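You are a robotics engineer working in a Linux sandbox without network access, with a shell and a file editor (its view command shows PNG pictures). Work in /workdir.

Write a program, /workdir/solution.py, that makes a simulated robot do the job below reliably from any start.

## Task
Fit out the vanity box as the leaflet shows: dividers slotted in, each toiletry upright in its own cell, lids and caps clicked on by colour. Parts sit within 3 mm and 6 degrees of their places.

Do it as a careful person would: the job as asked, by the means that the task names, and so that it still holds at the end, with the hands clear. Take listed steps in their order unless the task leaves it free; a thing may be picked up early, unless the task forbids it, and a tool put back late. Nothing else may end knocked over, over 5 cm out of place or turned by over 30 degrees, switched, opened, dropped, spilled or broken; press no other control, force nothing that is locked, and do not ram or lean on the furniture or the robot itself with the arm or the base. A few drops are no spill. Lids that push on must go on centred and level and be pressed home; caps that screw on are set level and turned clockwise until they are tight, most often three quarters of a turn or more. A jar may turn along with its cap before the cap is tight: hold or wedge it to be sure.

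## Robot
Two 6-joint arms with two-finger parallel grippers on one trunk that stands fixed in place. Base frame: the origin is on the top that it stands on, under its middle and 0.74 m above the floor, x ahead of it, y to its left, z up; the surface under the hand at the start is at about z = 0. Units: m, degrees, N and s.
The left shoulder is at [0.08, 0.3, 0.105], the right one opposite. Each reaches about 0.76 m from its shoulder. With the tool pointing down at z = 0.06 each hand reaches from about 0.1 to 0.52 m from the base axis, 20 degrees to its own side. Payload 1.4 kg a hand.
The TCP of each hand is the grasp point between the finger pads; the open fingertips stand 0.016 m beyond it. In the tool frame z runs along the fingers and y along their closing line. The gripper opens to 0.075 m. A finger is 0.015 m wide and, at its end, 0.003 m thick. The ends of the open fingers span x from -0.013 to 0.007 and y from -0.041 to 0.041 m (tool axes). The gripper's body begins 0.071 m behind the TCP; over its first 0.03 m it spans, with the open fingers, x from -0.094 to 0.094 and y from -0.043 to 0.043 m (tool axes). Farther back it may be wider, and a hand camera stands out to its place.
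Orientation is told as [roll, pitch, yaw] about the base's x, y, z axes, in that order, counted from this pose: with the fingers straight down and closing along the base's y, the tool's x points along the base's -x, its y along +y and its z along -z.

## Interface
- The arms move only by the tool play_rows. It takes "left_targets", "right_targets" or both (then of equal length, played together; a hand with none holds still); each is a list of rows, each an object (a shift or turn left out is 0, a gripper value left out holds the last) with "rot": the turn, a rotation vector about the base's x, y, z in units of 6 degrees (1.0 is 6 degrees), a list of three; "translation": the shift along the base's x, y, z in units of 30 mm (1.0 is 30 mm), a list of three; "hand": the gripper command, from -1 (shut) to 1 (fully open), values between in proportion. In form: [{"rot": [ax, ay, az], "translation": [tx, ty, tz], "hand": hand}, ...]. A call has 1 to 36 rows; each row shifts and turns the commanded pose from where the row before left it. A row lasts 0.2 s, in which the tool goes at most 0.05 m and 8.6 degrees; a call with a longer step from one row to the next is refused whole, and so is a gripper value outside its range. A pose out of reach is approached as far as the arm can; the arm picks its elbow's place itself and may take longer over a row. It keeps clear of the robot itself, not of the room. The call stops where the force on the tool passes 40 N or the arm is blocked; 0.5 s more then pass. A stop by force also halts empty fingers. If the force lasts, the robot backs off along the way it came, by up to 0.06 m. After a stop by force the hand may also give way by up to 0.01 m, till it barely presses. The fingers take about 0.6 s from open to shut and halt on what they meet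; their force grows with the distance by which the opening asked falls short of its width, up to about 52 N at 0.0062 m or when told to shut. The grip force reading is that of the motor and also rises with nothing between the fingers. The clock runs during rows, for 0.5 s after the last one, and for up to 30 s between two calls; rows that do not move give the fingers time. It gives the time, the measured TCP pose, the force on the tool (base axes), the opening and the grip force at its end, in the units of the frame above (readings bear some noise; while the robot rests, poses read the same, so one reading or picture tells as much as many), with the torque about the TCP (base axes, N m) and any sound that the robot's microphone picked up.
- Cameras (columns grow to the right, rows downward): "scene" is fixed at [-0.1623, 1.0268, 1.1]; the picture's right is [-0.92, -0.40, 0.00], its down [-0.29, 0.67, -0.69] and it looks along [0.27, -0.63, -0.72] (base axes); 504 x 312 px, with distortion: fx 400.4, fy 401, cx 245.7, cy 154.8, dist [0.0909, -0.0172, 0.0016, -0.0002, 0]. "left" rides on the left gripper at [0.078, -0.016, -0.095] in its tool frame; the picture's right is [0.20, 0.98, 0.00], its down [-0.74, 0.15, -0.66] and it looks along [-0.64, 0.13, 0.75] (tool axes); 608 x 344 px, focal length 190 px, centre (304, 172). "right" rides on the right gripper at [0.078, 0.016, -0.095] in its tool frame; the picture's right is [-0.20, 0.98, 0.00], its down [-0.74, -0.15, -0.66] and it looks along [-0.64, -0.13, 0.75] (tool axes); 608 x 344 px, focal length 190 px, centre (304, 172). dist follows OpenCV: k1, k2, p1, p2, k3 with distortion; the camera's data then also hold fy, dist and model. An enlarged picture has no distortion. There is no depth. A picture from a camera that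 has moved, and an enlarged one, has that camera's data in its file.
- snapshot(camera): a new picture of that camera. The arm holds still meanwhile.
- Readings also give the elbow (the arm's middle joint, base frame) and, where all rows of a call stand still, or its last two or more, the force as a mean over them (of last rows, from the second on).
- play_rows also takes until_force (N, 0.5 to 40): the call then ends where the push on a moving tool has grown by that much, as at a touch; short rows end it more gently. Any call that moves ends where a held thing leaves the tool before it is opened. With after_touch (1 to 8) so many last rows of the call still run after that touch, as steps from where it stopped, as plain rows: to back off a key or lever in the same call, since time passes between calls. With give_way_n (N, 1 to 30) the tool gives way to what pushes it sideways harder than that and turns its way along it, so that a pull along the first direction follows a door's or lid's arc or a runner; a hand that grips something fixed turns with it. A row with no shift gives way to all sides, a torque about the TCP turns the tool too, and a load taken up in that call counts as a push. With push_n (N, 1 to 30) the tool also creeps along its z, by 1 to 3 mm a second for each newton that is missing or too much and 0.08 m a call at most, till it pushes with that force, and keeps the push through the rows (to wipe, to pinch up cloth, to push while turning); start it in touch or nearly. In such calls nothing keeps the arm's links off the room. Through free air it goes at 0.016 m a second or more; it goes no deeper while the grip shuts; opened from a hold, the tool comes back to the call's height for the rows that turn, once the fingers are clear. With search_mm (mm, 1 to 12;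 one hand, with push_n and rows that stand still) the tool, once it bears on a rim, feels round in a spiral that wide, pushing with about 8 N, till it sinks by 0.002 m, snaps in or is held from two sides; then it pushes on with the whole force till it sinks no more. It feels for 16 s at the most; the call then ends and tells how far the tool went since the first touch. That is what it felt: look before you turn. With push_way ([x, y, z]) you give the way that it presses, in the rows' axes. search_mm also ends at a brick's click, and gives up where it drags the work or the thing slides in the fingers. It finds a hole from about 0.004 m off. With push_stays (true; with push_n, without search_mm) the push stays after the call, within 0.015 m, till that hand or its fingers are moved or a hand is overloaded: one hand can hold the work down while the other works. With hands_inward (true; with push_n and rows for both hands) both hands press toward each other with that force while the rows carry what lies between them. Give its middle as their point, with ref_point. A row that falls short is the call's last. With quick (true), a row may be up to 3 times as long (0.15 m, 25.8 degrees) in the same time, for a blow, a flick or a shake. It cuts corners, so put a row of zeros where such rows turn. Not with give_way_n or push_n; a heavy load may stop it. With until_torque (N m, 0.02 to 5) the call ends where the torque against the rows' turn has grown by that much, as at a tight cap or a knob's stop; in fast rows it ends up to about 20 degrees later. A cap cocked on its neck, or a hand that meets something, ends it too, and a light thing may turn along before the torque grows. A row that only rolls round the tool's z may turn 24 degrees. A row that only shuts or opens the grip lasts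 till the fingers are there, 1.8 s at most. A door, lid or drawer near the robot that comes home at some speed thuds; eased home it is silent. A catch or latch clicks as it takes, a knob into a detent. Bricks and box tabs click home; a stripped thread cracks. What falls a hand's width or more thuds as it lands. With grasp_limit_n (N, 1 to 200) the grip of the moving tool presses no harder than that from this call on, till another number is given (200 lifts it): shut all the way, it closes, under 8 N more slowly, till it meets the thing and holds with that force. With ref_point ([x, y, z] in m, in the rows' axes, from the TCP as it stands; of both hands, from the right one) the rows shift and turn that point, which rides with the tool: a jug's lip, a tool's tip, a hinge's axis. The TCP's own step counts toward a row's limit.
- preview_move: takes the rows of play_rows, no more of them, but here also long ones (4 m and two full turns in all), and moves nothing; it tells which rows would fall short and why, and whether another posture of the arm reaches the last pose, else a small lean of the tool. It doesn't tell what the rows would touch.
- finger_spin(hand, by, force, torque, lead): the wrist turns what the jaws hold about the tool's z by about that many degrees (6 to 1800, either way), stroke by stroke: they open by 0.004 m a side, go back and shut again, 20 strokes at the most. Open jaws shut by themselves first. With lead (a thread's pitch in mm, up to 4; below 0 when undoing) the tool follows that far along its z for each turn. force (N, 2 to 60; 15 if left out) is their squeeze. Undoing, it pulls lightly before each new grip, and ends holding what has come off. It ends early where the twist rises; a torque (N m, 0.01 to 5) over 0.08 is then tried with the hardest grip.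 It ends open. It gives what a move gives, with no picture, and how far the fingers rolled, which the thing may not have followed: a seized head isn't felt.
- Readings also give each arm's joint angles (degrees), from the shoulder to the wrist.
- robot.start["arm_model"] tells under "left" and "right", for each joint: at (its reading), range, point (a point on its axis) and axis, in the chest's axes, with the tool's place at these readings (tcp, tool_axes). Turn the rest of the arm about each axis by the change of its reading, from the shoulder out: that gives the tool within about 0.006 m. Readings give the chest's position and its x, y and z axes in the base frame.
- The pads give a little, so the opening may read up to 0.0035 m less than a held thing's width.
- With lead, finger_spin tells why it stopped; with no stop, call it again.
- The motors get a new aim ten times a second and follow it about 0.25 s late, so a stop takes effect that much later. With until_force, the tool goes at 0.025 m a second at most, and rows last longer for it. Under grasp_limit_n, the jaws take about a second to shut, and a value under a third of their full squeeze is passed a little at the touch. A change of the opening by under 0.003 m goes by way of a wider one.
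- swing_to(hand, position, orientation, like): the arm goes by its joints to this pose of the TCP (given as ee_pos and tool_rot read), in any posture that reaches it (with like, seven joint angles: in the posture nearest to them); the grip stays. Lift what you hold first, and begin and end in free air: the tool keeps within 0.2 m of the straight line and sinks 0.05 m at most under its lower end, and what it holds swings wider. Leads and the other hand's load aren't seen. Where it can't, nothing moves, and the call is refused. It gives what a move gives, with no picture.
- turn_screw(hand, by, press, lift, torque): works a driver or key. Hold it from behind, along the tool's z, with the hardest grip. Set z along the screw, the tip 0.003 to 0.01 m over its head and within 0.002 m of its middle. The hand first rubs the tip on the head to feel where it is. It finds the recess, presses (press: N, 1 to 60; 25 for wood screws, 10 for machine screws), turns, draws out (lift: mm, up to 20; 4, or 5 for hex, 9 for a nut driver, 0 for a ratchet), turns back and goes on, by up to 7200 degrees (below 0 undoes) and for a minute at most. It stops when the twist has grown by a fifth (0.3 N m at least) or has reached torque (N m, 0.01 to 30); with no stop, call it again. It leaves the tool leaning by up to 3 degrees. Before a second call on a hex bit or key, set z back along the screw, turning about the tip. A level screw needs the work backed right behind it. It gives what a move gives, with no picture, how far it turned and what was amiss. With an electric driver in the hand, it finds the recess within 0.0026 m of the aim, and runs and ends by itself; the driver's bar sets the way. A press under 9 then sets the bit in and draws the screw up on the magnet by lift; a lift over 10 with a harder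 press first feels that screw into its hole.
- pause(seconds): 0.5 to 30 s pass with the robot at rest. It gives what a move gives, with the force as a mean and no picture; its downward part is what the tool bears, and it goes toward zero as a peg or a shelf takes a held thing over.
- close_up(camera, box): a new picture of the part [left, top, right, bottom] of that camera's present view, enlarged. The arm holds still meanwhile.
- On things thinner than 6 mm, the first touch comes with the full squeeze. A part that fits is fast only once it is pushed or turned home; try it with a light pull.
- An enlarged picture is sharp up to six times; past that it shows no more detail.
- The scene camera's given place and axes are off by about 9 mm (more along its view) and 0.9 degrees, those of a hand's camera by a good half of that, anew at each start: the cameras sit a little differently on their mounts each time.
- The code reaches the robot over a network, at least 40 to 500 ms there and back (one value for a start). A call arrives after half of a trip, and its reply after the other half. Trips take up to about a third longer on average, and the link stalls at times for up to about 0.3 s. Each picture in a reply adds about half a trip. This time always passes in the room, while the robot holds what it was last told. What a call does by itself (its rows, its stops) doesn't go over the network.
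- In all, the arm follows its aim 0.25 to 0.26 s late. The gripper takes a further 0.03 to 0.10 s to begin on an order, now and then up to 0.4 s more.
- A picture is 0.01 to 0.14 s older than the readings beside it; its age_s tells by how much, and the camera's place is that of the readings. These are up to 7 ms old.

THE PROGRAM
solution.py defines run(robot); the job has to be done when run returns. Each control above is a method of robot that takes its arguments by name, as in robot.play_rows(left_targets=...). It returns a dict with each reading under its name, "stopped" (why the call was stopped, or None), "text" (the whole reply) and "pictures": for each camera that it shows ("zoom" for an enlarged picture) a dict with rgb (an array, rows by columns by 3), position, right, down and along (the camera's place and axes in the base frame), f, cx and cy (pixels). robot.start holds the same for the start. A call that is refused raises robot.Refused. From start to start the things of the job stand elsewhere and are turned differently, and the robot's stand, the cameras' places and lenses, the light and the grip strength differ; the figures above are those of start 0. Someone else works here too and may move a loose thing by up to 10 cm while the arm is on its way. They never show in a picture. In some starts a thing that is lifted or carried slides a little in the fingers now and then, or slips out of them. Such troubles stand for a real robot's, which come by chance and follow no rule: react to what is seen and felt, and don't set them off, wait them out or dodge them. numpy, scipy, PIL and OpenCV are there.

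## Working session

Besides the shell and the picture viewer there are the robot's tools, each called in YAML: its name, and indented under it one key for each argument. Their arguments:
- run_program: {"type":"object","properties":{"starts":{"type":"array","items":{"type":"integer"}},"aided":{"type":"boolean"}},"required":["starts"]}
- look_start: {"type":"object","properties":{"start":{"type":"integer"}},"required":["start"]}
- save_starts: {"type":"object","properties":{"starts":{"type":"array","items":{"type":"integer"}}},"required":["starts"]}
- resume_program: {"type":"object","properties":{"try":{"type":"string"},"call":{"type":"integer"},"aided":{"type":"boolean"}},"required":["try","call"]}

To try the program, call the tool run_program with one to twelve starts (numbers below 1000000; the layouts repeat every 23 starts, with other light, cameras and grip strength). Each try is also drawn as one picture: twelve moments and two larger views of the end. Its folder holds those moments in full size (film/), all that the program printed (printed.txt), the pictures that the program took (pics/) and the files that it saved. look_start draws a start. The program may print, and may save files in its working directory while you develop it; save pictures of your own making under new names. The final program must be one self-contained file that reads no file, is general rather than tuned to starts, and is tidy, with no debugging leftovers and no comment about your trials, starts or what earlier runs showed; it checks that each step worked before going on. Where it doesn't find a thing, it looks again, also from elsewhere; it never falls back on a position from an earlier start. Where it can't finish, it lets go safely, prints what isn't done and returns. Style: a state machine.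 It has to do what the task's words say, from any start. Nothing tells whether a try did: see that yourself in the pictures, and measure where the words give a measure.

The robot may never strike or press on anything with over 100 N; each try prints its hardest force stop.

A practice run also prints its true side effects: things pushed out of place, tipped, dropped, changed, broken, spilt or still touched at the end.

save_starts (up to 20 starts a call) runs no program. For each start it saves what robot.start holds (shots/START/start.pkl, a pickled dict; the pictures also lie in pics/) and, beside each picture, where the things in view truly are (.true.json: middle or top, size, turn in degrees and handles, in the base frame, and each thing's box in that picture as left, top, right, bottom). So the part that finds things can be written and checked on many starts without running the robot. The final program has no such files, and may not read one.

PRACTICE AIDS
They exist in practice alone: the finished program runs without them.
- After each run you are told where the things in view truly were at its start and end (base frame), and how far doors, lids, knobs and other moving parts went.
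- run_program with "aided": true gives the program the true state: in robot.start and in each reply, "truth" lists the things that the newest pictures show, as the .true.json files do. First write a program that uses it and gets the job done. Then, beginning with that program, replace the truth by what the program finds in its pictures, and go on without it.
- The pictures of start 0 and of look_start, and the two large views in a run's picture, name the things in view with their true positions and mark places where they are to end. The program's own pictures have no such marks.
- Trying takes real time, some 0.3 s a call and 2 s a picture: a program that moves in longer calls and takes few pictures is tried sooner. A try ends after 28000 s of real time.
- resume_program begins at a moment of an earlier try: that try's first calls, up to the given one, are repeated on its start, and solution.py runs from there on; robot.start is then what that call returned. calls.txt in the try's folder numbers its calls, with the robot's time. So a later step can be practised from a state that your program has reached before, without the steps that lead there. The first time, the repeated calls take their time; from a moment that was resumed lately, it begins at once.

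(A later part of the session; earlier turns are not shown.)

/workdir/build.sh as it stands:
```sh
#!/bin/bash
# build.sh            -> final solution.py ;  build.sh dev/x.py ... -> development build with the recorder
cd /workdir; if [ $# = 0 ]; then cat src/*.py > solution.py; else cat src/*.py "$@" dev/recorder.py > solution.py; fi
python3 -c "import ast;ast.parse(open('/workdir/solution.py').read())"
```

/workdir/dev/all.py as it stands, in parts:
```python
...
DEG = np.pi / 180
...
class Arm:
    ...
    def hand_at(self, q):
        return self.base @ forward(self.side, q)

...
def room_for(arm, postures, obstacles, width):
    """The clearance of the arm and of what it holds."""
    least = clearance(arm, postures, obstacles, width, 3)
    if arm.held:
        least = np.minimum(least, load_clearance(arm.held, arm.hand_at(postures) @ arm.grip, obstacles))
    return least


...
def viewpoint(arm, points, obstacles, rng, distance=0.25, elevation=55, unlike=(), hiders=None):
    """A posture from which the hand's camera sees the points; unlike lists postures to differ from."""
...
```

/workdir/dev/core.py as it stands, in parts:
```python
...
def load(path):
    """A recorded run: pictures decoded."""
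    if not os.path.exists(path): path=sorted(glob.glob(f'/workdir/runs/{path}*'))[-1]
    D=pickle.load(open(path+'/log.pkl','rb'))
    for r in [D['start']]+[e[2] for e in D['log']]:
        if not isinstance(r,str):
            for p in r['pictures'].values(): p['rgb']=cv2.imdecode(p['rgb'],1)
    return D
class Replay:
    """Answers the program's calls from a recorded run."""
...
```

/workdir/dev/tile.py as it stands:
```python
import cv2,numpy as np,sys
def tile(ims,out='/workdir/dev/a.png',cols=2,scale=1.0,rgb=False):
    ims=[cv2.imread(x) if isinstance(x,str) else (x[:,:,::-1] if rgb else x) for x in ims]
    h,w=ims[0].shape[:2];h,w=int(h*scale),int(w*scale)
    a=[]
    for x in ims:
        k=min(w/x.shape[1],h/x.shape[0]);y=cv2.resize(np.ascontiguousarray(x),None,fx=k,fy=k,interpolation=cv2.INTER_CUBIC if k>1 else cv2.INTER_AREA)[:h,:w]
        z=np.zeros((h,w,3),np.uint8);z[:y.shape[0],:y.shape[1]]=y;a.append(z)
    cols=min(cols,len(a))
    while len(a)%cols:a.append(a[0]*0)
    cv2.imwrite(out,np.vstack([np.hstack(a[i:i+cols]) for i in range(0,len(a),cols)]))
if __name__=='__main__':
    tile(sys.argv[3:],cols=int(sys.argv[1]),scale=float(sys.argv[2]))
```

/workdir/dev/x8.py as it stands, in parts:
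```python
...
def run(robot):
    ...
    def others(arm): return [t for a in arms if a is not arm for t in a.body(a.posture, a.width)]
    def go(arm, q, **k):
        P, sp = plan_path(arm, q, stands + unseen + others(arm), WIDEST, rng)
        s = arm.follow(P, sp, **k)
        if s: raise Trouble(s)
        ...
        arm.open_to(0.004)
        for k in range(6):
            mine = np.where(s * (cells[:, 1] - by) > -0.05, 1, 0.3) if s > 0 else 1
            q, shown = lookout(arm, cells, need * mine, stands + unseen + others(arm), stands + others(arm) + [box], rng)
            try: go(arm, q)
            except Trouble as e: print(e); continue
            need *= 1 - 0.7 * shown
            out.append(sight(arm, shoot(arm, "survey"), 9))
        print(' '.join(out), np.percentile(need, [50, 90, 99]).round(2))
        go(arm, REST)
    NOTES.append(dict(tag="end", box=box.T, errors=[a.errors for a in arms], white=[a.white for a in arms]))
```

run_program:
  starts: [0,1,2,3,4,5,6,7,8,9,10,11]

```text
start 0: the program ran to its end; ended at 154 s after 59 calls; force stops 0; side effects: none; picture: runs/014_start0/film.png
truly, at the start (base frame, m): vanity box middle [0.29, 0.154, 0.023], turned -177.0 degrees; long divider middle [0.163, 0.485, 0.025], turned -90.0 degrees; short divider middle [0.263, 0.485, 0.025], turned -90.0 degrees; long divider middle [0.213, 0.485, 0.025], turned -90.0 degrees; short divider middle [0.313, 0.485, 0.025], turned -90.0 degrees; rose water bottle middle [0.239, 0.615, 0.05], turned 179.0 degrees; hair oil bottle middle [0.298, 0.321, 0.047], turned 95.0 degrees; talc tin middle [0.593, 0.497, 0.051], turned -33.0 degrees; cotton bud tub middle [0.304, -0.298, 0.022], turned 176.0 degrees; sandal soap carton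 middle [0.491, -0.2, 0.033], turned -85.0 degrees; henna carton middle [0.477, -0.073, 0.038], turned 84.0 degrees; cold cream pot middle [0.371, -0.276, 0.028], turned 2.0 degrees; balm pot middle [0.037, -0.165, 0.028], turned 104.0 degrees; face clay pot middle [0.35, -0.152, 0.036], turned -175.0 degrees; rose water cap middle [0.26, -0.269, 0.012], turned 180.0 degrees; hair oil cap middle [0.255, -0.094, 0.018], turned 39.0 degrees
truly, at the end (base frame, m): vanity box middle [0.29, 0.154, 0.023], turned -177.0 degrees; long divider middle [0.163, 0.485, 0.025], turned -90.0 degrees; short divider middle [0.263, 0.485, 0.025], turned -90.0 degrees; long divider middle [0.213, 0.485, 0.025], turned -90.0 degrees; short divider middle [0.313, 0.485, 0.025], turned -90.0 degrees; rose water bottle middle [0.239, 0.615, 0.05], turned 179.0 degrees; hair oil bottle middle [0.298, 0.321, 0.047], turned 95.0 degrees; talc tin middle [0.593, 0.497, 0.051], turned -33.0 degrees; cotton bud tub middle [0.304, -0.298, 0.022], turned 176.0 degrees; sandal soap carton middle [0.491, -0.2, 0.033], turned -85.0 degrees; henna carton middle [0.477, -0.073, 0.038], turned 84.0 degrees; cold cream pot middle [0.371, -0.276, 0.028], turned 2.0 degrees; balm pot middle [0.037, -0.165, 0.028], turned 104.0 degrees; face clay pot middle [0.35, -0.152, 0.036], turned -175.0 degrees; rose water cap middle [0.26, -0.269, 0.012], turned 180.0 degrees; hair oil cap middle [0.255, -0.094, 0.018], turned 39.0 degrees
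0.88/6/1.9 0.82/9/0.5 0.95/11/0.7 0.89/4/0.7 0.95/3/0.8 0.82/2/0.2 0.92/5/0.9 - 0.75/3/0.2 0.89/1/0.3 0.98/2/0.4 - [0.22 1.   1.  ]
0.90/16/1.5 0.93/6/0.5 0.92/3/0.4 0.87/3/0.5 0.90/3/0.4 0.95/2/0.3 - - - 0.86/2/0.0 0.74/2/0.5 - [0.05 0.4  1.  ]
calls 59 pics 24 real 174 cpu 13

start 1: the program ran to its end; ended at 166 s after 62 calls; force stops 0; side effects: none; picture: runs/014_start1/film.png
truly, at the start (base frame, m): vanity box middle [0.294, -0.012, 0.023], turned -93.0 degrees; long divider middle [0.163, 0.285, 0.025], turned -90.0 degrees; short divider middle [0.263, 0.285, 0.025], turned -90.0 degrees; long divider middle [0.213, 0.285, 0.025], turned -90.0 degrees; short divider middle [0.313, 0.285, 0.025], turned -90.0 degrees; rose water bottle middle [0.125, 0.492, 0.042], turned 111.0 degrees; hair oil bottle middle [0.356, 0.376, 0.055], turned 111.0 degrees; talc tin middle [0.098, 0.102, 0.051], turned -125.0 degrees; cotton bud tub middle [0.437, -0.11, 0.04], turned 9.0 degrees; sandal soap carton middle [0.476, -0.298, 0.037], turned -101.0 degrees; henna carton middle [0.377, -0.226, 0.046], turned 70.0 degrees; cold cream pot middle [0.076, -0.068, 0.028], turned 92.0 degrees; balm pot middle [0.063, -0.465, 0.028], turned 111.0 degrees; face clay pot middle [0.564, -0.356, 0.028], turned 74.0 degrees; rose water cap middle [0.268, -0.412, 0.018], turned -54.0 degrees; hair oil cap middle [0.224, -0.251, 0.018], turned -36.0 degrees
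truly, at the end (base frame, m): vanity box middle [0.294, -0.012, 0.023], turned -93.0 degrees; long divider middle [0.163, 0.285, 0.025], turned -90.0 degrees; short divider middle [0.263, 0.285, 0.025], turned -90.0 degrees; long divider middle [0.213, 0.285, 0.025], turned -90.0 degrees; short divider middle [0.313, 0.285, 0.025], turned -90.0 degrees; rose water bottle middle [0.125, 0.492, 0.042], turned 111.0 degrees; hair oil bottle middle [0.356, 0.376, 0.055], turned 111.0 degrees; cotton bud tub middle [0.437, -0.11, 0.04], turned 9.0 degrees; sandal soap carton middle [0.476, -0.298, 0.037], turned -101.0 degrees; henna carton middle [0.377, -0.226, 0.046], turned 70.0 degrees; cold cream pot middle [0.076, -0.068, 0.028], turned 92.0 degrees; balm pot middle [0.063, -0.465, 0.028], turned 111.0 degrees; face clay pot middle [0.564, -0.356, 0.028], turned 74.0 degrees; rose water cap middle [0.268, -0.412, 0.018], turned -54.0 degrees; hair oil cap middle [0.224, -0.251, 0.018], turned -36.0 degrees; cold cream lid middle [0.179, -0.166, 0.012], turned 113.0 degrees
0.81/10/1.4 0.89/4/0.8 0.97/3/0.4 0.94/2/0.7 0.74/2/0.3 0.92/4/0.6 - 0.83/0/0.4 - 0.83/2/0.1 0.74/4/0.4 - [0.31 1.   1.  ]
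0.93/13/2.4 0.91/7/1.4 0.95/4/0.8 0.78/3/0.5 0.93/1/0.3 0.92/2/0.4 0.94/4/0.8 - 0.72/3/0.4 0.75/1/0.3 - 0.69/1/0.2 [0.04 0.29 1.  ]
calls 62 pics 24 real 197 cpu 15

start 2: the program ran to its end; ended at 174 s after 59 calls; force stops 0; side effects: none; picture: runs/014_start2/film.png
truly, at the start (base frame, m): vanity box middle [0.307, 0.123, 0.023], turned -93.0 degrees; long divider middle [0.197, 0.416, 0.025], turned -85.0 degrees; short divider middle [0.297, 0.424, 0.025], turned -85.0 degrees; long divider middle [0.247, 0.42, 0.025], turned -85.0 degrees; short divider middle [0.347, 0.428, 0.025], turned -85.0 degrees; rose water bottle middle [0.403, 0.641, 0.021], turned -178.0 degrees; hair oil bottle middle [0.449, 0.31, 0.055], turned 97.0 degrees; talc tin middle [0.478, 0.192, 0.051], turned 107.0 degrees; cotton bud tub middle [0.382, -0.14, 0.048], turned -106.0 degrees; sandal soap carton middle [0.359, -0.394, 0.033], turned -108.0 degrees; henna carton middle [0.246, -0.166, 0.046], turned -91.0 degrees; cold cream pot middle [0.086, 0.088, 0.028], turned 92.0 degrees; balm pot middle [0.465, -0.263, 0.036], turned 27.0 degrees; face clay pot middle [0.451, -0.384, 0.028], turned 29.0 degrees; rose water cap middle [0.319, -0.226, 0.018], turned -19.0 degrees; hair oil cap middle [0.283, -0.105, 0.018], turned -4.0 degrees
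truly, at the end (base frame, m): vanity box middle [0.307, 0.123, 0.023], turned -93.0 degrees; long divider middle [0.197, 0.416, 0.025], turned -85.0 degrees; short divider middle [0.297, 0.424, 0.025], turned -85.0 degrees; long divider middle [0.247, 0.42, 0.025], turned -85.0 degrees; short divider middle [0.347, 0.428, 0.025], turned -85.0 degrees; rose water bottle middle [0.403, 0.641, 0.021], turned -178.0 degrees; hair oil bottle middle [0.449, 0.31, 0.055], turned 97.0 degrees; talc tin middle [0.478, 0.192, 0.051], turned 107.0 degrees; cotton bud tub middle [0.382, -0.14, 0.048], turned -106.0 degrees; sandal soap carton middle [0.359, -0.394, 0.033], turned -108.0 degrees; henna carton middle [0.246, -0.166, 0.046], turned -91.0 degrees; balm pot middle [0.465, -0.263, 0.036], turned 27.0 degrees; face clay pot middle [0.451, -0.384, 0.028], turned 29.0 degrees; rose water cap middle [0.319, -0.226, 0.018], turned -19.0 degrees; hair oil cap middle [0.283, -0.105, 0.018], turned -4.0 degrees; cold cream lid middle [0.121, 0.008, 0.007], turned -39.0 degrees
0.95/11/4.5 0.86/10/1.0 0.84/4/0.5 0.98/3/0.6 0.94/3/0.6 0.88/4/0.8 0.79/3/0.4 0.91/5/0.7 0.89/3/0.5 - - 0.93/4/0.5 [0.3  0.73 1.  ]
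0.94/14/2.3 0.93/3/0.4 0.84/3/0.4 0.77/5/0.6 0.86/2/0.3 0.89/2/0.3 - - - 0.91/8/0.9 0.93/2/0.7 - [0.05 0.37 1.  ]
calls 59 pics 24 real 196 cpu 14

start 3: the program ran to its end; ended at 180 s after 61 calls; force stops 0; side effects: none; picture: runs/014_start3/film.png
truly, at the start (base frame, m): vanity box middle [0.317, 0.007, 0.023], turned 96.0 degrees; long divider middle [0.163, 0.285, 0.025], turned -90.0 degrees; short divider middle [0.263, 0.285, 0.025], turned -90.0 degrees; long divider middle [0.213, 0.285, 0.025], turned -90.0 degrees; short divider middle [0.313, 0.285, 0.025], turned -90.0 degrees; rose water bottle middle [0.434, 0.505, 0.042], turned -82.0 degrees; hair oil bottle middle [0.415, 0.169, 0.055], turned -44.0 degrees; talc tin middle [0.508, 0.411, 0.051], turned 159.0 degrees; cotton bud tub middle [0.392, -0.396, 0.048], turned -164.0 degrees; sandal soap carton middle [0.247, -0.16, 0.038], turned 171.0 degrees; henna carton middle [0.254, -0.35, 0.046], turned 128.0 degrees; cold cream pot middle [0.141, -0.007, 0.028], turned 69.0 degrees; balm pot middle [0.045, -0.45, 0.028], turned 104.0 degrees; face clay pot middle [0.47, -0.322, 0.032], turned 84.0 degrees; rose water cap middle [0.278, -0.46, 0.014], turned -143.0 degrees; hair oil cap middle [0.25, -0.264, 0.018], turned -109.0 degrees
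truly, at the end (base frame, m): vanity box middle [0.317, 0.007, 0.023], turned 96.0 degrees; long divider middle [0.163, 0.285, 0.025], turned -90.0 degrees; short divider middle [0.263, 0.285, 0.025], turned -90.0 degrees; long divider middle [0.213, 0.285, 0.025], turned -90.0 degrees; short divider middle [0.313, 0.285, 0.025], turned -90.0 degrees; rose water bottle middle [0.434, 0.505, 0.042], turned -82.0 degrees; hair oil bottle middle [0.415, 0.169, 0.055], turned -44.0 degrees; talc tin middle [0.508, 0.411, 0.051], turned 159.0 degrees; cotton bud tub middle [0.392, -0.396, 0.048], turned -164.0 degrees; sandal soap carton middle [0.247, -0.16, 0.038], turned 171.0 degrees; henna carton middle [0.254, -0.35, 0.046], turned 128.0 degrees; face clay pot middle [0.47, -0.322, 0.032], turned 84.0 degrees; rose water cap middle [0.278, -0.46, 0.014], turned -143.0 degrees; hair oil cap middle [0.25, -0.264, 0.018], turned -109.0 degrees; cold cream lid middle [0.149, -0.212, 0.015], turned -18.0 degrees; balm lid middle [0.164, -0.296, 0.015], turned -166.0 degrees
0.83/12/1.6 0.93/8/1.0 0.93/2/0.4 0.79/3/0.4 0.89/1/0.4 0.80/3/0.4 0.74/5/0.3 0.76/3/0.7 - 0.79/4/0.8 - - [0.27 1.   1.  ]
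0.88/8/3.1 0.91/5/1.5 0.86/2/0.3 0.89/3/0.4 0.92/0/0.4 0.90/2/0.8 - - 0.86/2/0.6 0.69/2/0.4 0.92/2/0.4 0.74/4/0.9 [0.03 0.23 1.  ]
calls 61 pics 24 real 199 cpu 14

start 4: the program ran to its end; ended at 151 s after 59 calls; force stops 0; side effects: none; picture: runs/014_start4/film.png
truly, at the start (base frame, m): vanity box middle [0.398, 0.124, 0.023], turned -88.0 degrees; long divider middle [0.213, 0.435, 0.025], turned -90.0 degrees; short divider middle [0.313, 0.435, 0.025], turned -90.0 degrees; long divider middle [0.263, 0.435, 0.025], turned -90.0 degrees; short divider middle [0.363, 0.435, 0.025], turned -90.0 degrees; rose water bottle middle [0.312, 0.253, 0.043], turned 179.0 degrees; hair oil bottle middle [0.433, 0.49, 0.055], turned -108.0 degrees; talc tin middle [0.589, 0.395, 0.051], turned 12.0 degrees; cotton bud tub middle [0.307, -0.1, 0.048], turned -172.0 degrees; sandal soap carton middle [0.496, -0.16, 0.041], turned 134.0 degrees; henna carton middle [0.473, -0.084, 0.046], turned -68.0 degrees; cold cream pot middle [0.123, 0.083, 0.028], turned 68.0 degrees; balm pot middle [0.365, -0.332, 0.028], turned 57.0 degrees; face clay pot middle [0.372, -0.181, 0.036], turned -172.0 degrees; rose water cap middle [0.304, -0.311, 0.013], turned -15.0 degrees; hair oil cap middle [0.296, -0.193, 0.018], turned 39.0 degrees
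truly, at the end (base frame, m): vanity box middle [0.398, 0.124, 0.023], turned -88.0 degrees; long divider middle [0.213, 0.435, 0.025], turned -90.0 degrees; short divider middle [0.313, 0.435, 0.025], turned -90.0 degrees; long divider middle [0.263, 0.435, 0.025], turned -90.0 degrees; short divider middle [0.363, 0.435, 0.025], turned -90.0 degrees; rose water bottle middle [0.312, 0.253, 0.043], turned 179.0 degrees; hair oil bottle middle [0.433, 0.49, 0.055], turned -108.0 degrees; talc tin middle [0.589, 0.395, 0.051], turned 12.0 degrees; cotton bud tub middle [0.307, -0.1, 0.048], turned -172.0 degrees; sandal soap carton middle [0.496, -0.16, 0.041], turned 134.0 degrees; henna carton middle [0.473, -0.084, 0.046], turned -68.0 degrees; cold cream pot middle [0.123, 0.083, 0.028], turned 68.0 degrees; balm pot middle [0.365, -0.332, 0.028], turned 57.0 degrees; face clay pot middle [0.372, -0.181, 0.036], turned -172.0 degrees; rose water cap middle [0.304, -0.311, 0.013], turned -15.0 degrees; hair oil cap middle [0.296, -0.193, 0.018], turned 39.0 degrees
0.91/2/1.0 0.88/7/1.2 0.83/3/0.5 0.95/3/0.5 0.93/3/0.3 0.87/3/0.3 0.56/4/0.5 - 0.93/3/0.5 - - 0.95/4/0.5 [0.3  0.82 1.  ]
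0.96/11/2.1 0.93/1/0.1 0.97/3/0.4 0.93/3/0.5 0.93/1/0.4 0.93/1/0.5 0.93/4/0.3 - - 0.96/3/0.3 0.95/2/0.4 - [0.06 0.38 1.  ]
calls 59 pics 24 real 174 cpu 13

start 5: the program ran to its end; ended at 164 s after 57 calls; force stops 0; side effects: none; picture: runs/014_start5/film.png
truly, at the start (base frame, m): vanity box middle [0.302, -0.001, 0.023], turned 107.0 degrees; long divider middle [0.163, 0.285, 0.025], turned -90.0 degrees; short divider middle [0.263, 0.285, 0.025], turned -90.0 degrees; long divider middle [0.213, 0.285, 0.025], turned -90.0 degrees; short divider middle [0.313, 0.285, 0.025], turned -90.0 degrees; rose water bottle middle [0.412, 0.476, 0.042], turned 162.0 degrees; hair oil bottle middle [0.535, 0.397, 0.021], turned 91.0 degrees; talc tin middle [0.289, 0.417, 0.059], turned -15.0 degrees; cotton bud tub middle [0.53, -0.309, 0.022], turned 93.0 degrees; sandal soap carton middle [0.377, -0.271, 0.041], turned -170.0 degrees; henna carton middle [0.512, -0.382, 0.022], turned 120.0 degrees; cold cream pot middle [0.268, -0.203, 0.036], turned 143.0 degrees; balm pot middle [0.39, -0.128, 0.021], turned 4.0 degrees; face clay pot middle [0.316, -0.473, 0.031], turned 79.0 degrees; rose water cap middle [0.259, -0.46, 0.014], turned -106.0 degrees; hair oil cap middle [0.261, -0.313, 0.018], turned -176.0 degrees
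truly, at the end (base frame, m): vanity box middle [0.302, -0.001, 0.023], turned 107.0 degrees; long divider middle [0.163, 0.285, 0.025], turned -90.0 degrees; short divider middle [0.263, 0.285, 0.025], turned -90.0 degrees; long divider middle [0.213, 0.285, 0.025], turned -90.0 degrees; short divider middle [0.313, 0.285, 0.025], turned -90.0 degrees; rose water bottle middle [0.412, 0.476, 0.042], turned 162.0 degrees; hair oil bottle middle [0.535, 0.397, 0.021], turned 91.0 degrees; talc tin middle [0.289, 0.417, 0.059], turned -15.0 degrees; cotton bud tub middle [0.53, -0.309, 0.022], turned 93.0 degrees; sandal soap carton middle [0.377, -0.271, 0.041], turned -170.0 degrees; henna carton middle [0.512, -0.382, 0.022], turned 120.0 degrees; cold cream pot middle [0.268, -0.203, 0.036], turned 143.0 degrees; balm pot middle [0.39, -0.128, 0.021], turned 4.0 degrees; face clay pot middle [0.316, -0.473, 0.031], turned 79.0 degrees; rose water cap middle [0.259, -0.46, 0.014], turned -106.0 degrees; hair oil cap middle [0.261, -0.313, 0.018], turned -176.0 degrees
0.92/16/2.4 0.85/11/1.7 0.91/4/0.3 0.85/1/0.3 0.93/4/0.4 0.90/2/0.5 - 0.92/6/1.0 0.84/0/0.2 - 0.85/2/0.5 0.97/3/0.4 [0.18 1.   1.  ]
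0.79/10/3.5 0.89/9/0.7 0.91/2/0.4 0.82/5/0.8 0.93/4/0.4 0.74/1/0.3 - - 0.91/3/0.3 0.91/1/0.1 - - [0.05 0.21 1.  ]
calls 57 pics 24 real 183 cpu 13

start 6: the program ran to its end; ended at 158 s after 60 calls; force stops 0; side effects: none; picture: runs/014_start6/film.png
truly, at the start (base frame, m): vanity box middle [0.384, -0.078, 0.023], turned 4.0 degrees; long divider middle [0.19, 0.226, 0.025], turned -88.0 degrees; short divider middle [0.29, 0.229, 0.025], turned -88.0 degrees; long divider middle [0.24, 0.228, 0.025], turned -88.0 degrees; short divider middle [0.34, 0.231, 0.025], turned -88.0 degrees; rose water bottle middle [0.398, 0.304, 0.05], turned -45.0 degrees; hair oil bottle middle [0.358, 0.044, 0.047], turned 58.0 degrees; talc tin middle [0.213, -0.082, 0.051], turned 0.0 degrees; cotton bud tub middle [0.369, -0.493, 0.048], turned -29.0 degrees; sandal soap carton middle [0.376, -0.282, 0.041], turned 90.0 degrees; henna carton middle [0.556, -0.575, 0.038], turned -85.0 degrees; cold cream pot middle [0.374, -0.4, 0.036], turned 31.0 degrees; balm pot middle [0.222, -0.34, 0.036], turned 70.0 degrees; face clay pot middle [0.102, -0.505, 0.028], turned -93.0 degrees; rose water cap middle [0.26, -0.465, 0.018], turned -149.0 degrees; hair oil cap middle [0.318, -0.331, 0.018], turned 130.0 degrees
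truly, at the end (base frame, m): vanity box middle [0.384, -0.078, 0.023], turned 4.0 degrees; long divider middle [0.19, 0.226, 0.025], turned -88.0 degrees; short divider middle [0.29, 0.229, 0.025], turned -88.0 degrees; long divider middle [0.24, 0.228, 0.025], turned -88.0 degrees; short divider middle [0.34, 0.231, 0.025], turned -88.0 degrees; rose water bottle middle [0.398, 0.304, 0.05], turned -45.0 degrees; hair oil bottle middle [0.358, 0.044, 0.047], turned 58.0 degrees; talc tin middle [0.213, -0.082, 0.051], turned 0.0 degrees; cotton bud tub middle [0.369, -0.493, 0.048], turned -29.0 degrees; sandal soap carton middle [0.376, -0.282, 0.041], turned 90.0 degrees; henna carton middle [0.556, -0.575, 0.038], turned -85.0 degrees; cold cream pot middle [0.374, -0.4, 0.036], turned 31.0 degrees; balm pot middle [0.222, -0.34, 0.036], turned 70.0 degrees; face clay pot middle [0.102, -0.505, 0.028], turned -93.0 degrees; rose water cap middle [0.26, -0.465, 0.018], turned -149.0 degrees; hair oil cap middle [0.318, -0.331, 0.018], turned 130.0 degrees
0.83/29/8.6 0.94/8/7.0 0.86/2/0.5 0.87/3/0.6 0.80/2/0.4 0.88/4/0.2 - - 0.87/1/0.3 0.67/3/0.5 - - [0.3 1.  1. ]
0.93/24/2.2 0.81/6/1.2 0.87/1/0.3 0.86/1/0.4 0.84/2/0.3 0.83/1/0.2 - 0.94/5/0.6 0.94/6/0.7 0.76/3/0.5 - 0.74/3/0.2 [0.06 0.35 1.  ]
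calls 60 pics 24 real 195 cpu 15

start 7: the program ran to its end; ended at 172 s after 60 calls; force stops 0; side effects: none; picture: runs/014_start7/film.png
truly, at the start (base frame, m): vanity box middle [0.364, 0.069, 0.023], turned 161.0 degrees; long divider middle [0.194, 0.379, 0.025], turned -90.0 degrees; short divider middle [0.294, 0.379, 0.025], turned -90.0 degrees; long divider middle [0.244, 0.379, 0.025], turned -90.0 degrees; short divider middle [0.344, 0.38, 0.025], turned -90.0 degrees; rose water bottle middle [0.328, 0.248, 0.05], turned -166.0 degrees; hair oil bottle middle [0.435, 0.482, 0.055], turned -128.0 degrees; talc tin middle [0.45, 0.368, 0.059], turned 44.0 degrees; cotton bud tub middle [0.567, -0.273, 0.022], turned -85.0 degrees; sandal soap carton middle [0.371, -0.17, 0.041], turned 58.0 degrees; henna carton middle [0.212, -0.444, 0.038], turned -42.0 degrees; cold cream pot middle [0.389, -0.38, 0.028], turned 88.0 degrees; balm pot middle [0.383, -0.275, 0.036], turned -14.0 degrees; face clay pot middle [0.303, -0.383, 0.028], turned 31.0 degrees; rose water cap middle [0.283, -0.282, 0.018], turned 127.0 degrees; hair oil cap middle [0.263, -0.235, 0.018], turned -96.0 degrees
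truly, at the end (base frame, m): vanity box middle [0.364, 0.069, 0.023], turned 161.0 degrees; long divider middle [0.194, 0.379, 0.025], turned -90.0 degrees; short divider middle [0.294, 0.379, 0.025], turned -90.0 degrees; long divider middle [0.244, 0.379, 0.025], turned -90.0 degrees; short divider middle [0.344, 0.38, 0.025], turned -90.0 degrees; rose water bottle middle [0.328, 0.248, 0.05], turned -166.0 degrees; hair oil bottle middle [0.435, 0.482, 0.055], turned -128.0 degrees; talc tin middle [0.45, 0.368, 0.059], turned 44.0 degrees; cotton bud tub middle [0.567, -0.273, 0.022], turned -85.0 degrees; sandal soap carton middle [0.371, -0.17, 0.041], turned 58.0 degrees; henna carton middle [0.212, -0.444, 0.038], turned -42.0 degrees; cold cream pot middle [0.389, -0.38, 0.028], turned 88.0 degrees; balm pot middle [0.383, -0.275, 0.036], turned -14.0 degrees; face clay pot middle [0.303, -0.383, 0.028], turned 31.0 degrees; rose water cap middle [0.283, -0.282, 0.018], turned 127.0 degrees; hair oil cap middle [0.263, -0.235, 0.018], turned -96.0 degrees
0.96/22/4.6 0.96/7/1.1 0.88/4/0.6 0.90/2/0.5 0.84/3/0.4 0.80/2/0.5 0.74/18/2.9 0.92/0/0.3 - 0.84/2/0.2 - 0.96/4/0.6 [0.23 1.   1.  ]
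0.96/16/4.2 0.86/5/0.6 0.89/4/0.5 0.87/5/0.8 0.96/2/0.2 0.95/2/0.6 - - - 0.96/3/0.3 0.79/3/0.4 - [0.05 0.34 1.  ]
calls 60 pics 24 real 208 cpu 14

start 8: the program ran to its end; ended at 171 s after 59 calls; force stops 0; side effects: none; picture: runs/014_start8/film.png
truly, at the start (base frame, m): vanity box middle [0.377, 0.012, 0.023], turned -87.0 degrees; long divider middle [0.209, 0.346, 0.025], turned -89.0 degrees; short divider middle [0.309, 0.348, 0.025], turned -89.0 degrees; long divider middle [0.259, 0.347, 0.025], turned -89.0 degrees; short divider middle [0.359, 0.349, 0.025], turned -89.0 degrees; rose water bottle middle [0.12, 0.413, 0.021], turned -88.0 degrees; hair oil bottle middle [0.354, 0.155, 0.038], turned -10.0 degrees; talc tin middle [0.14, 0.063, 0.051], turned -89.0 degrees; cotton bud tub middle [0.464, -0.206, 0.048], turned -54.0 degrees; sandal soap carton middle [0.446, -0.452, 0.033], turned -160.0 degrees; henna carton middle [0.298, -0.322, 0.046], turned -87.0 degrees; cold cream pot middle [0.523, -0.288, 0.032], turned -88.0 degrees; balm pot middle [0.093, -0.019, 0.028], turned 175.0 degrees; face clay pot middle [0.39, -0.151, 0.036], turned 169.0 degrees; rose water cap middle [0.299, -0.424, 0.01], turned -64.0 degrees; hair oil cap middle [0.32, -0.262, 0.018], turned -69.0 degrees
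truly, at the end (base frame, m): vanity box middle [0.377, 0.012, 0.023], turned -87.0 degrees; long divider middle [0.209, 0.346, 0.025], turned -89.0 degrees; short divider middle [0.309, 0.348, 0.025], turned -89.0 degrees; long divider middle [0.259, 0.347, 0.025], turned -89.0 degrees; short divider middle [0.359, 0.349, 0.025], turned -89.0 degrees; rose water bottle middle [0.12, 0.413, 0.021], turned -88.0 degrees; hair oil bottle middle [0.354, 0.155, 0.038], turned -10.0 degrees; talc tin middle [0.14, 0.063, 0.051], turned -89.0 degrees; cotton bud tub middle [0.464, -0.206, 0.048], turned -54.0 degrees; sandal soap carton middle [0.446, -0.452, 0.033], turned -160.0 degrees; henna carton middle [0.298, -0.322, 0.046], turned -87.0 degrees; cold cream pot middle [0.523, -0.288, 0.032], turned -88.0 degrees; balm pot middle [0.093, -0.019, 0.028], turned 175.0 degrees; face clay pot middle [0.39, -0.151, 0.036], turned 169.0 degrees; rose water cap middle [0.299, -0.424, 0.01], turned -64.0 degrees; hair oil cap middle [0.32, -0.262, 0.018], turned -69.0 degrees
0.91/11/1.7 0.91/4/0.6 0.89/5/0.6 0.86/4/0.7 0.85/2/0.2 0.83/3/0.7 - 0.85/1/0.6 - 0.73/2/0.5 0.95/4/0.5 - [0.3 1.  1. ]
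0.88/19/1.2 0.93/7/1.3 0.80/3/0.6 0.96/2/0.3 0.90/3/0.4 0.86/5/0.6 - - 0.98/3/0.4 - 0.94/1/0.3 - [0.06 0.32 1.  ]
calls 59 pics 24 real 205 cpu 15

start 9: the program ran to its end; ended at 122 s after 41 calls; force stops 0; side effects: none; picture: runs/014_start9/film.png
truly, at the start (base frame, m): vanity box middle [0.287, 0.043, 0.023], turned -92.0 degrees; long divider middle [0.187, 0.346, 0.025], turned -97.0 degrees; short divider middle [0.286, 0.334, 0.025], turned -97.0 degrees; long divider middle [0.237, 0.34, 0.025], turned -97.0 degrees; short divider middle [0.336, 0.329, 0.025], turned -97.0 degrees; rose water bottle middle [0.501, 0.516, 0.021], turned 170.0 degrees; hair oil bottle middle [0.377, 0.334, 0.055], turned 173.0 degrees; talc tin middle [0.373, 0.215, 0.059], turned 120.0 degrees; cotton bud tub middle [0.459, 0.084, 0.04], turned 88.0 degrees; sandal soap carton middle [0.418, -0.143, 0.041], turned -165.0 degrees; henna carton middle [0.577, -0.289, 0.022], turned -94.0 degrees; cold cream pot middle [0.452, -0.354, 0.036], turned -14.0 degrees; balm pot middle [0.482, -0.429, 0.028], turned -75.0 degrees; face clay pot middle [0.33, -0.432, 0.028], turned -40.0 degrees; rose water cap middle [0.289, -0.336, 0.018], turned -166.0 degrees; cold cream lid middle [0.249, -0.192, 0.015], turned -31.0 degrees
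truly, at the end (base frame, m): vanity box middle [0.287, 0.043, 0.023], turned -92.0 degrees; long divider middle [0.187, 0.346, 0.025], turned -97.0 degrees; short divider middle [0.286, 0.334, 0.025], turned -97.0 degrees; long divider middle [0.237, 0.34, 0.025], turned -97.0 degrees; short divider middle [0.336, 0.329, 0.025], turned -97.0 degrees; rose water bottle middle [0.501, 0.516, 0.021], turned 170.0 degrees; hair oil bottle middle [0.377, 0.334, 0.055], turned 173.0 degrees; talc tin middle [0.373, 0.215, 0.059], turned 120.0 degrees; cotton bud tub middle [0.459, 0.084, 0.04], turned 88.0 degrees; sandal soap carton middle [0.418, -0.143, 0.041], turned -165.0 degrees; henna carton middle [0.577, -0.289, 0.022], turned -94.0 degrees; cold cream pot middle [0.452, -0.354, 0.036], turned -14.0 degrees; balm pot middle [0.482, -0.429, 0.028], turned -75.0 degrees; face clay pot middle [0.33, -0.432, 0.028], turned -40.0 degrees; rose water cap middle [0.289, -0.336, 0.018], turned -166.0 degrees; hair oil cap middle [0.298, -0.265, 0.018], turned -90.0 degrees
0.81/11/0.7 0.89/8/1.3 0.93/2/0.6 0.91/3/0.6 0.73/4/1.0 0.93/2/0.4 0.88/8/1.2 0.90/2/0.5 - 0.86/2/0.4 0.76/3/0.4 - [0.28 1.   1.  ]
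Traceback (most recent call last):
  File "solution.py", line 1432, in run
    _run(REC)
    ~~~~^^^^^
  File "solution.py", line 1385, in run
    go(arm, viewpoint(arm, pts, stands + unseen + others(arm), rng, 0.38 if k == 0 else 0.27, 55, been, stands + others(arm))); been.append(arm.posture)
    ~~^^^^^^^^^^^^^^^^^^^^^^^^^^^^^^^^^^^^^^^^^^^^^^^^^^^^^^^^^^^^^^^^^^^^^^^^^^^^^^^^^^^^^^^^^^^^^^^^^^^^^^^^^^^^^^^^^^^^^^^^
  File "solution.py", line 1349, in go
    P, sp = plan_path(arm, q, stands + unseen + others(arm), WIDEST, rng)
            ~~~~~~~~~^^^^^^^^^^^^^^^^^^^^^^^^^^^^^^^^^^^^^^^^^^^^^^^^^^^^
  File "solution.py", line 1206, in plan_path
    raise Trouble("no clear way")
<run_path>.Trouble: no clear way

calls 41 pics 16 real 147 cpu 11

start 10: the program ran to its end; ended at 173 s after 62 calls; force stops 0; side effects: none; picture: runs/014_start10/film.png
truly, at the start (base frame, m): vanity box middle [0.323, 0.181, 0.023], turned 27.0 degrees; long divider middle [0.208, 0.479, 0.025], turned -86.0 degrees; short divider middle [0.308, 0.485, 0.025], turned -86.0 degrees; long divider middle [0.258, 0.482, 0.025], turned -86.0 degrees; short divider middle [0.358, 0.488, 0.025], turned -86.0 degrees; rose water bottle middle [0.404, 0.521, 0.05], turned -105.0 degrees; hair oil bottle middle [0.333, 0.705, 0.021], turned 3.0 degrees; talc tin middle [0.418, 0.382, 0.059], turned -127.0 degrees; cotton bud tub middle [0.243, 0.012, 0.022], turned -159.0 degrees; sandal soap carton middle [0.36, -0.183, 0.041], turned -161.0 degrees; henna carton middle [0.641, -0.14, 0.038], turned 131.0 degrees; cold cream pot middle [0.304, -0.371, 0.028], turned 69.0 degrees; balm pot middle [0.371, -0.278, 0.036], turned -28.0 degrees; face clay pot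 middle [0.093, -0.103, 0.028], turned -68.0 degrees; rose water cap middle [0.285, -0.24, 0.018], turned -107.0 degrees; hair oil cap middle [0.298, -0.165, 0.018], turned -90.0 degrees
truly, at the end (base frame, m): vanity box middle [0.323, 0.181, 0.023], turned 27.0 degrees; long divider middle [0.208, 0.479, 0.025], turned -86.0 degrees; short divider middle [0.308, 0.485, 0.025], turned -86.0 degrees; long divider middle [0.258, 0.482, 0.025], turned -86.0 degrees; short divider middle [0.358, 0.488, 0.025], turned -86.0 degrees; rose water bottle middle [0.404, 0.521, 0.05], turned -105.0 degrees; hair oil bottle middle [0.333, 0.705, 0.021], turned 3.0 degrees; talc tin middle [0.418, 0.382, 0.059], turned -127.0 degrees; cotton bud tub middle [0.243, 0.012, 0.022], turned -159.0 degrees; sandal soap carton middle [0.36, -0.183, 0.041], turned -161.0 degrees; henna carton middle [0.641, -0.14, 0.038], turned 131.0 degrees; cold cream pot middle [0.304, -0.371, 0.028], turned 69.0 degrees; balm pot middle [0.371, -0.278, 0.036], turned -28.0 degrees; face clay pot middle [0.093, -0.103, 0.028], turned -68.0 degrees; rose water cap middle [0.285, -0.24, 0.018], turned -107.0 degrees; hair oil cap middle [0.298, -0.165, 0.018], turned -90.0 degrees
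- 0.96/23/5.0 - 0.86/55/8.3 0.88/14/2.8 0.86/3/0.4 0.91/4/0.3 - 0.87/4/0.4 0.92/2/0.2 0.94/4/0.6 0.76/4/0.3 [0.3 1.  1. ]
0.93/7/4.1 0.98/3/0.5 0.95/4/0.5 0.83/4/0.5 0.98/3/0.1 0.93/2/0.6 0.91/3/0.2 0.93/2/0.2 - 0.91/3/0.6 0.97/2/0.3 0.88/5/0.8 [0.05 0.37 1.  ]
calls 62 pics 24 real 199 cpu 14

start 11: the program ran to its end; ended at 150 s after 60 calls; force stops 0; side effects: none; picture: runs/014_start11/film.png
truly, at the start (base frame, m): vanity box middle [0.366, 0.055, 0.023], turned 178.0 degrees; long divider middle [0.203, 0.35, 0.025], turned -93.0 degrees; short divider middle [0.303, 0.345, 0.025], turned -93.0 degrees; long divider middle [0.253, 0.348, 0.025], turned -93.0 degrees; short divider middle [0.353, 0.343, 0.025], turned -93.0 degrees; rose water bottle middle [0.394, 0.47, 0.05], turned -74.0 degrees; hair oil bottle middle [0.395, 0.304, 0.055], turned -104.0 degrees; talc tin middle [0.324, 0.178, 0.051], turned -21.0 degrees; cotton bud tub middle [0.429, -0.108, 0.04], turned -30.0 degrees; sandal soap carton middle [0.522, -0.267, 0.038], turned 145.0 degrees; henna carton middle [0.356, -0.453, 0.038], turned 65.0 degrees; cold cream pot middle [0.361, -0.314, 0.036], turned -5.0 degrees; balm pot middle [0.108, 0.029, 0.028], turned -132.0 degrees; rose water cap middle [0.283, -0.33, 0.018], turned 160.0 degrees; hair oil cap middle [0.278, -0.264, 0.018], turned 152.0 degrees; cold cream lid middle [0.097, -0.151, 0.007], turned -14.0 degrees
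truly, at the end (base frame, m): vanity box middle [0.366, 0.055, 0.023], turned 178.0 degrees; long divider middle [0.203, 0.35, 0.025], turned -93.0 degrees; short divider middle [0.303, 0.345, 0.025], turned -93.0 degrees; long divider middle [0.253, 0.348, 0.025], turned -93.0 degrees; short divider middle [0.353, 0.343, 0.025], turned -93.0 degrees; rose water bottle middle [0.394, 0.47, 0.05], turned -74.0 degrees; hair oil bottle middle [0.395, 0.304, 0.055], turned -104.0 degrees; talc tin middle [0.324, 0.178, 0.051], turned -21.0 degrees; cotton bud tub middle [0.429, -0.108, 0.04], turned -30.0 degrees; sandal soap carton middle [0.522, -0.267, 0.038], turned 145.0 degrees; henna carton middle [0.356, -0.453, 0.038], turned 65.0 degrees; cold cream pot middle [0.361, -0.314, 0.036], turned -5.0 degrees; balm pot middle [0.108, 0.029, 0.028], turned -132.0 degrees; face clay pot middle [0.239, -0.495, 0.028], turned 116.0 degrees; rose water cap middle [0.283, -0.33, 0.018], turned 160.0 degrees; hair oil cap middle [0.278, -0.264, 0.018], turned 152.0 degrees
0.87/13/4.6 0.81/14/2.9 0.90/8/0.5 0.83/3/0.9 0.85/1/0.3 0.73/3/0.4 0.56/6/0.8 0.86/3/0.6 - 0.76/1/0.4 - - [0.26 1.   1.  ]
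0.92/18/1.8 0.87/10/1.6 0.93/2/0.5 0.90/2/0.3 0.92/2/0.3 0.92/4/0.4 - - - 0.80/5/0.8 0.92/2/0.3 0.91/4/0.4 [0.05 0.32 1.  ]
calls 60 pics 24 real 180 cpu 15
```

```bash
cd /workdir/dev && cat > t3.py <<'E'
from core import *
D=load('014_start9')
exec(open('x8.py').read());NOTES=[]
class R: log=[0]
REC=R
_pp=plan_path
def plan_path(arm,goal,obs,width,rng):
    try: return _pp(arm,goal,obs,width,rng)
    except Trouble:
        print(arm.side,arm.posture/DEG,goal/DEG,arm.hand_at(goal)[:3,3])
        for o in obs: print(o.name,room_for(arm,np.array([arm.posture,goal]),[o],width))
        raise
try: run(Replay(D))
except BaseException as e: print(repr(e))
E
OMP_NUM_THREADS=1 python3 t3.py
```

```text
0.81/11/0.7 0.89/8/1.3 0.93/2/0.6 0.91/3/0.6 0.73/4/1.0 0.93/2/0.4 0.88/8/1.2 0.90/2/0.5 - 0.86/2/0.4 0.76/3/0.4 - [0.28 1.   1.  ]
right [ 69.987  -5.553  97.459  77.217  96.964 -59.165] [119.896 -27.844 128.478  74.505 147.321 -89.847] [ 0.121 -0.084  0.228]
stand [0.05  0.025]
stand [0.05 0.05]
stand [0.05 0.05]
clutter [0.05 0.05]
leaflet [0.05 0.05]
wall [0.05 0.05]
arm [0.05 0.05]
hand [0.05 0.05]
finger [0.05 0.05]
finger [0.05 0.05]
Trouble('no clear way')
```

```bash
cd /workdir && python3 - <<'E'
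p='dev/x8.py';s=open(p).read()
s=s.replace('''            go(arm, viewpoint(arm, pts, stands + unseen + others(arm), rng, 0.38 if k == 0 else 0.27, 55, been, stands + others(arm))); been.append(arm.posture)
''','''            for _ in range(4):
                q = viewpoint(arm, pts, stands + unseen + others(arm), rng, 0.38 if k == 0 else 0.27, 55, been, stands + others(arm)); been.append(q)
                try: go(arm, q); break
                except Trouble as e: print(e)
''').replace("print(' '.join(out), np.percentile(need, [50, 90, 99]).round(2))","print(' '.join(out[:6]))")
open(p,'w').write(s)
E
./build.sh dev/x8.py
```

```text
(no output)
```

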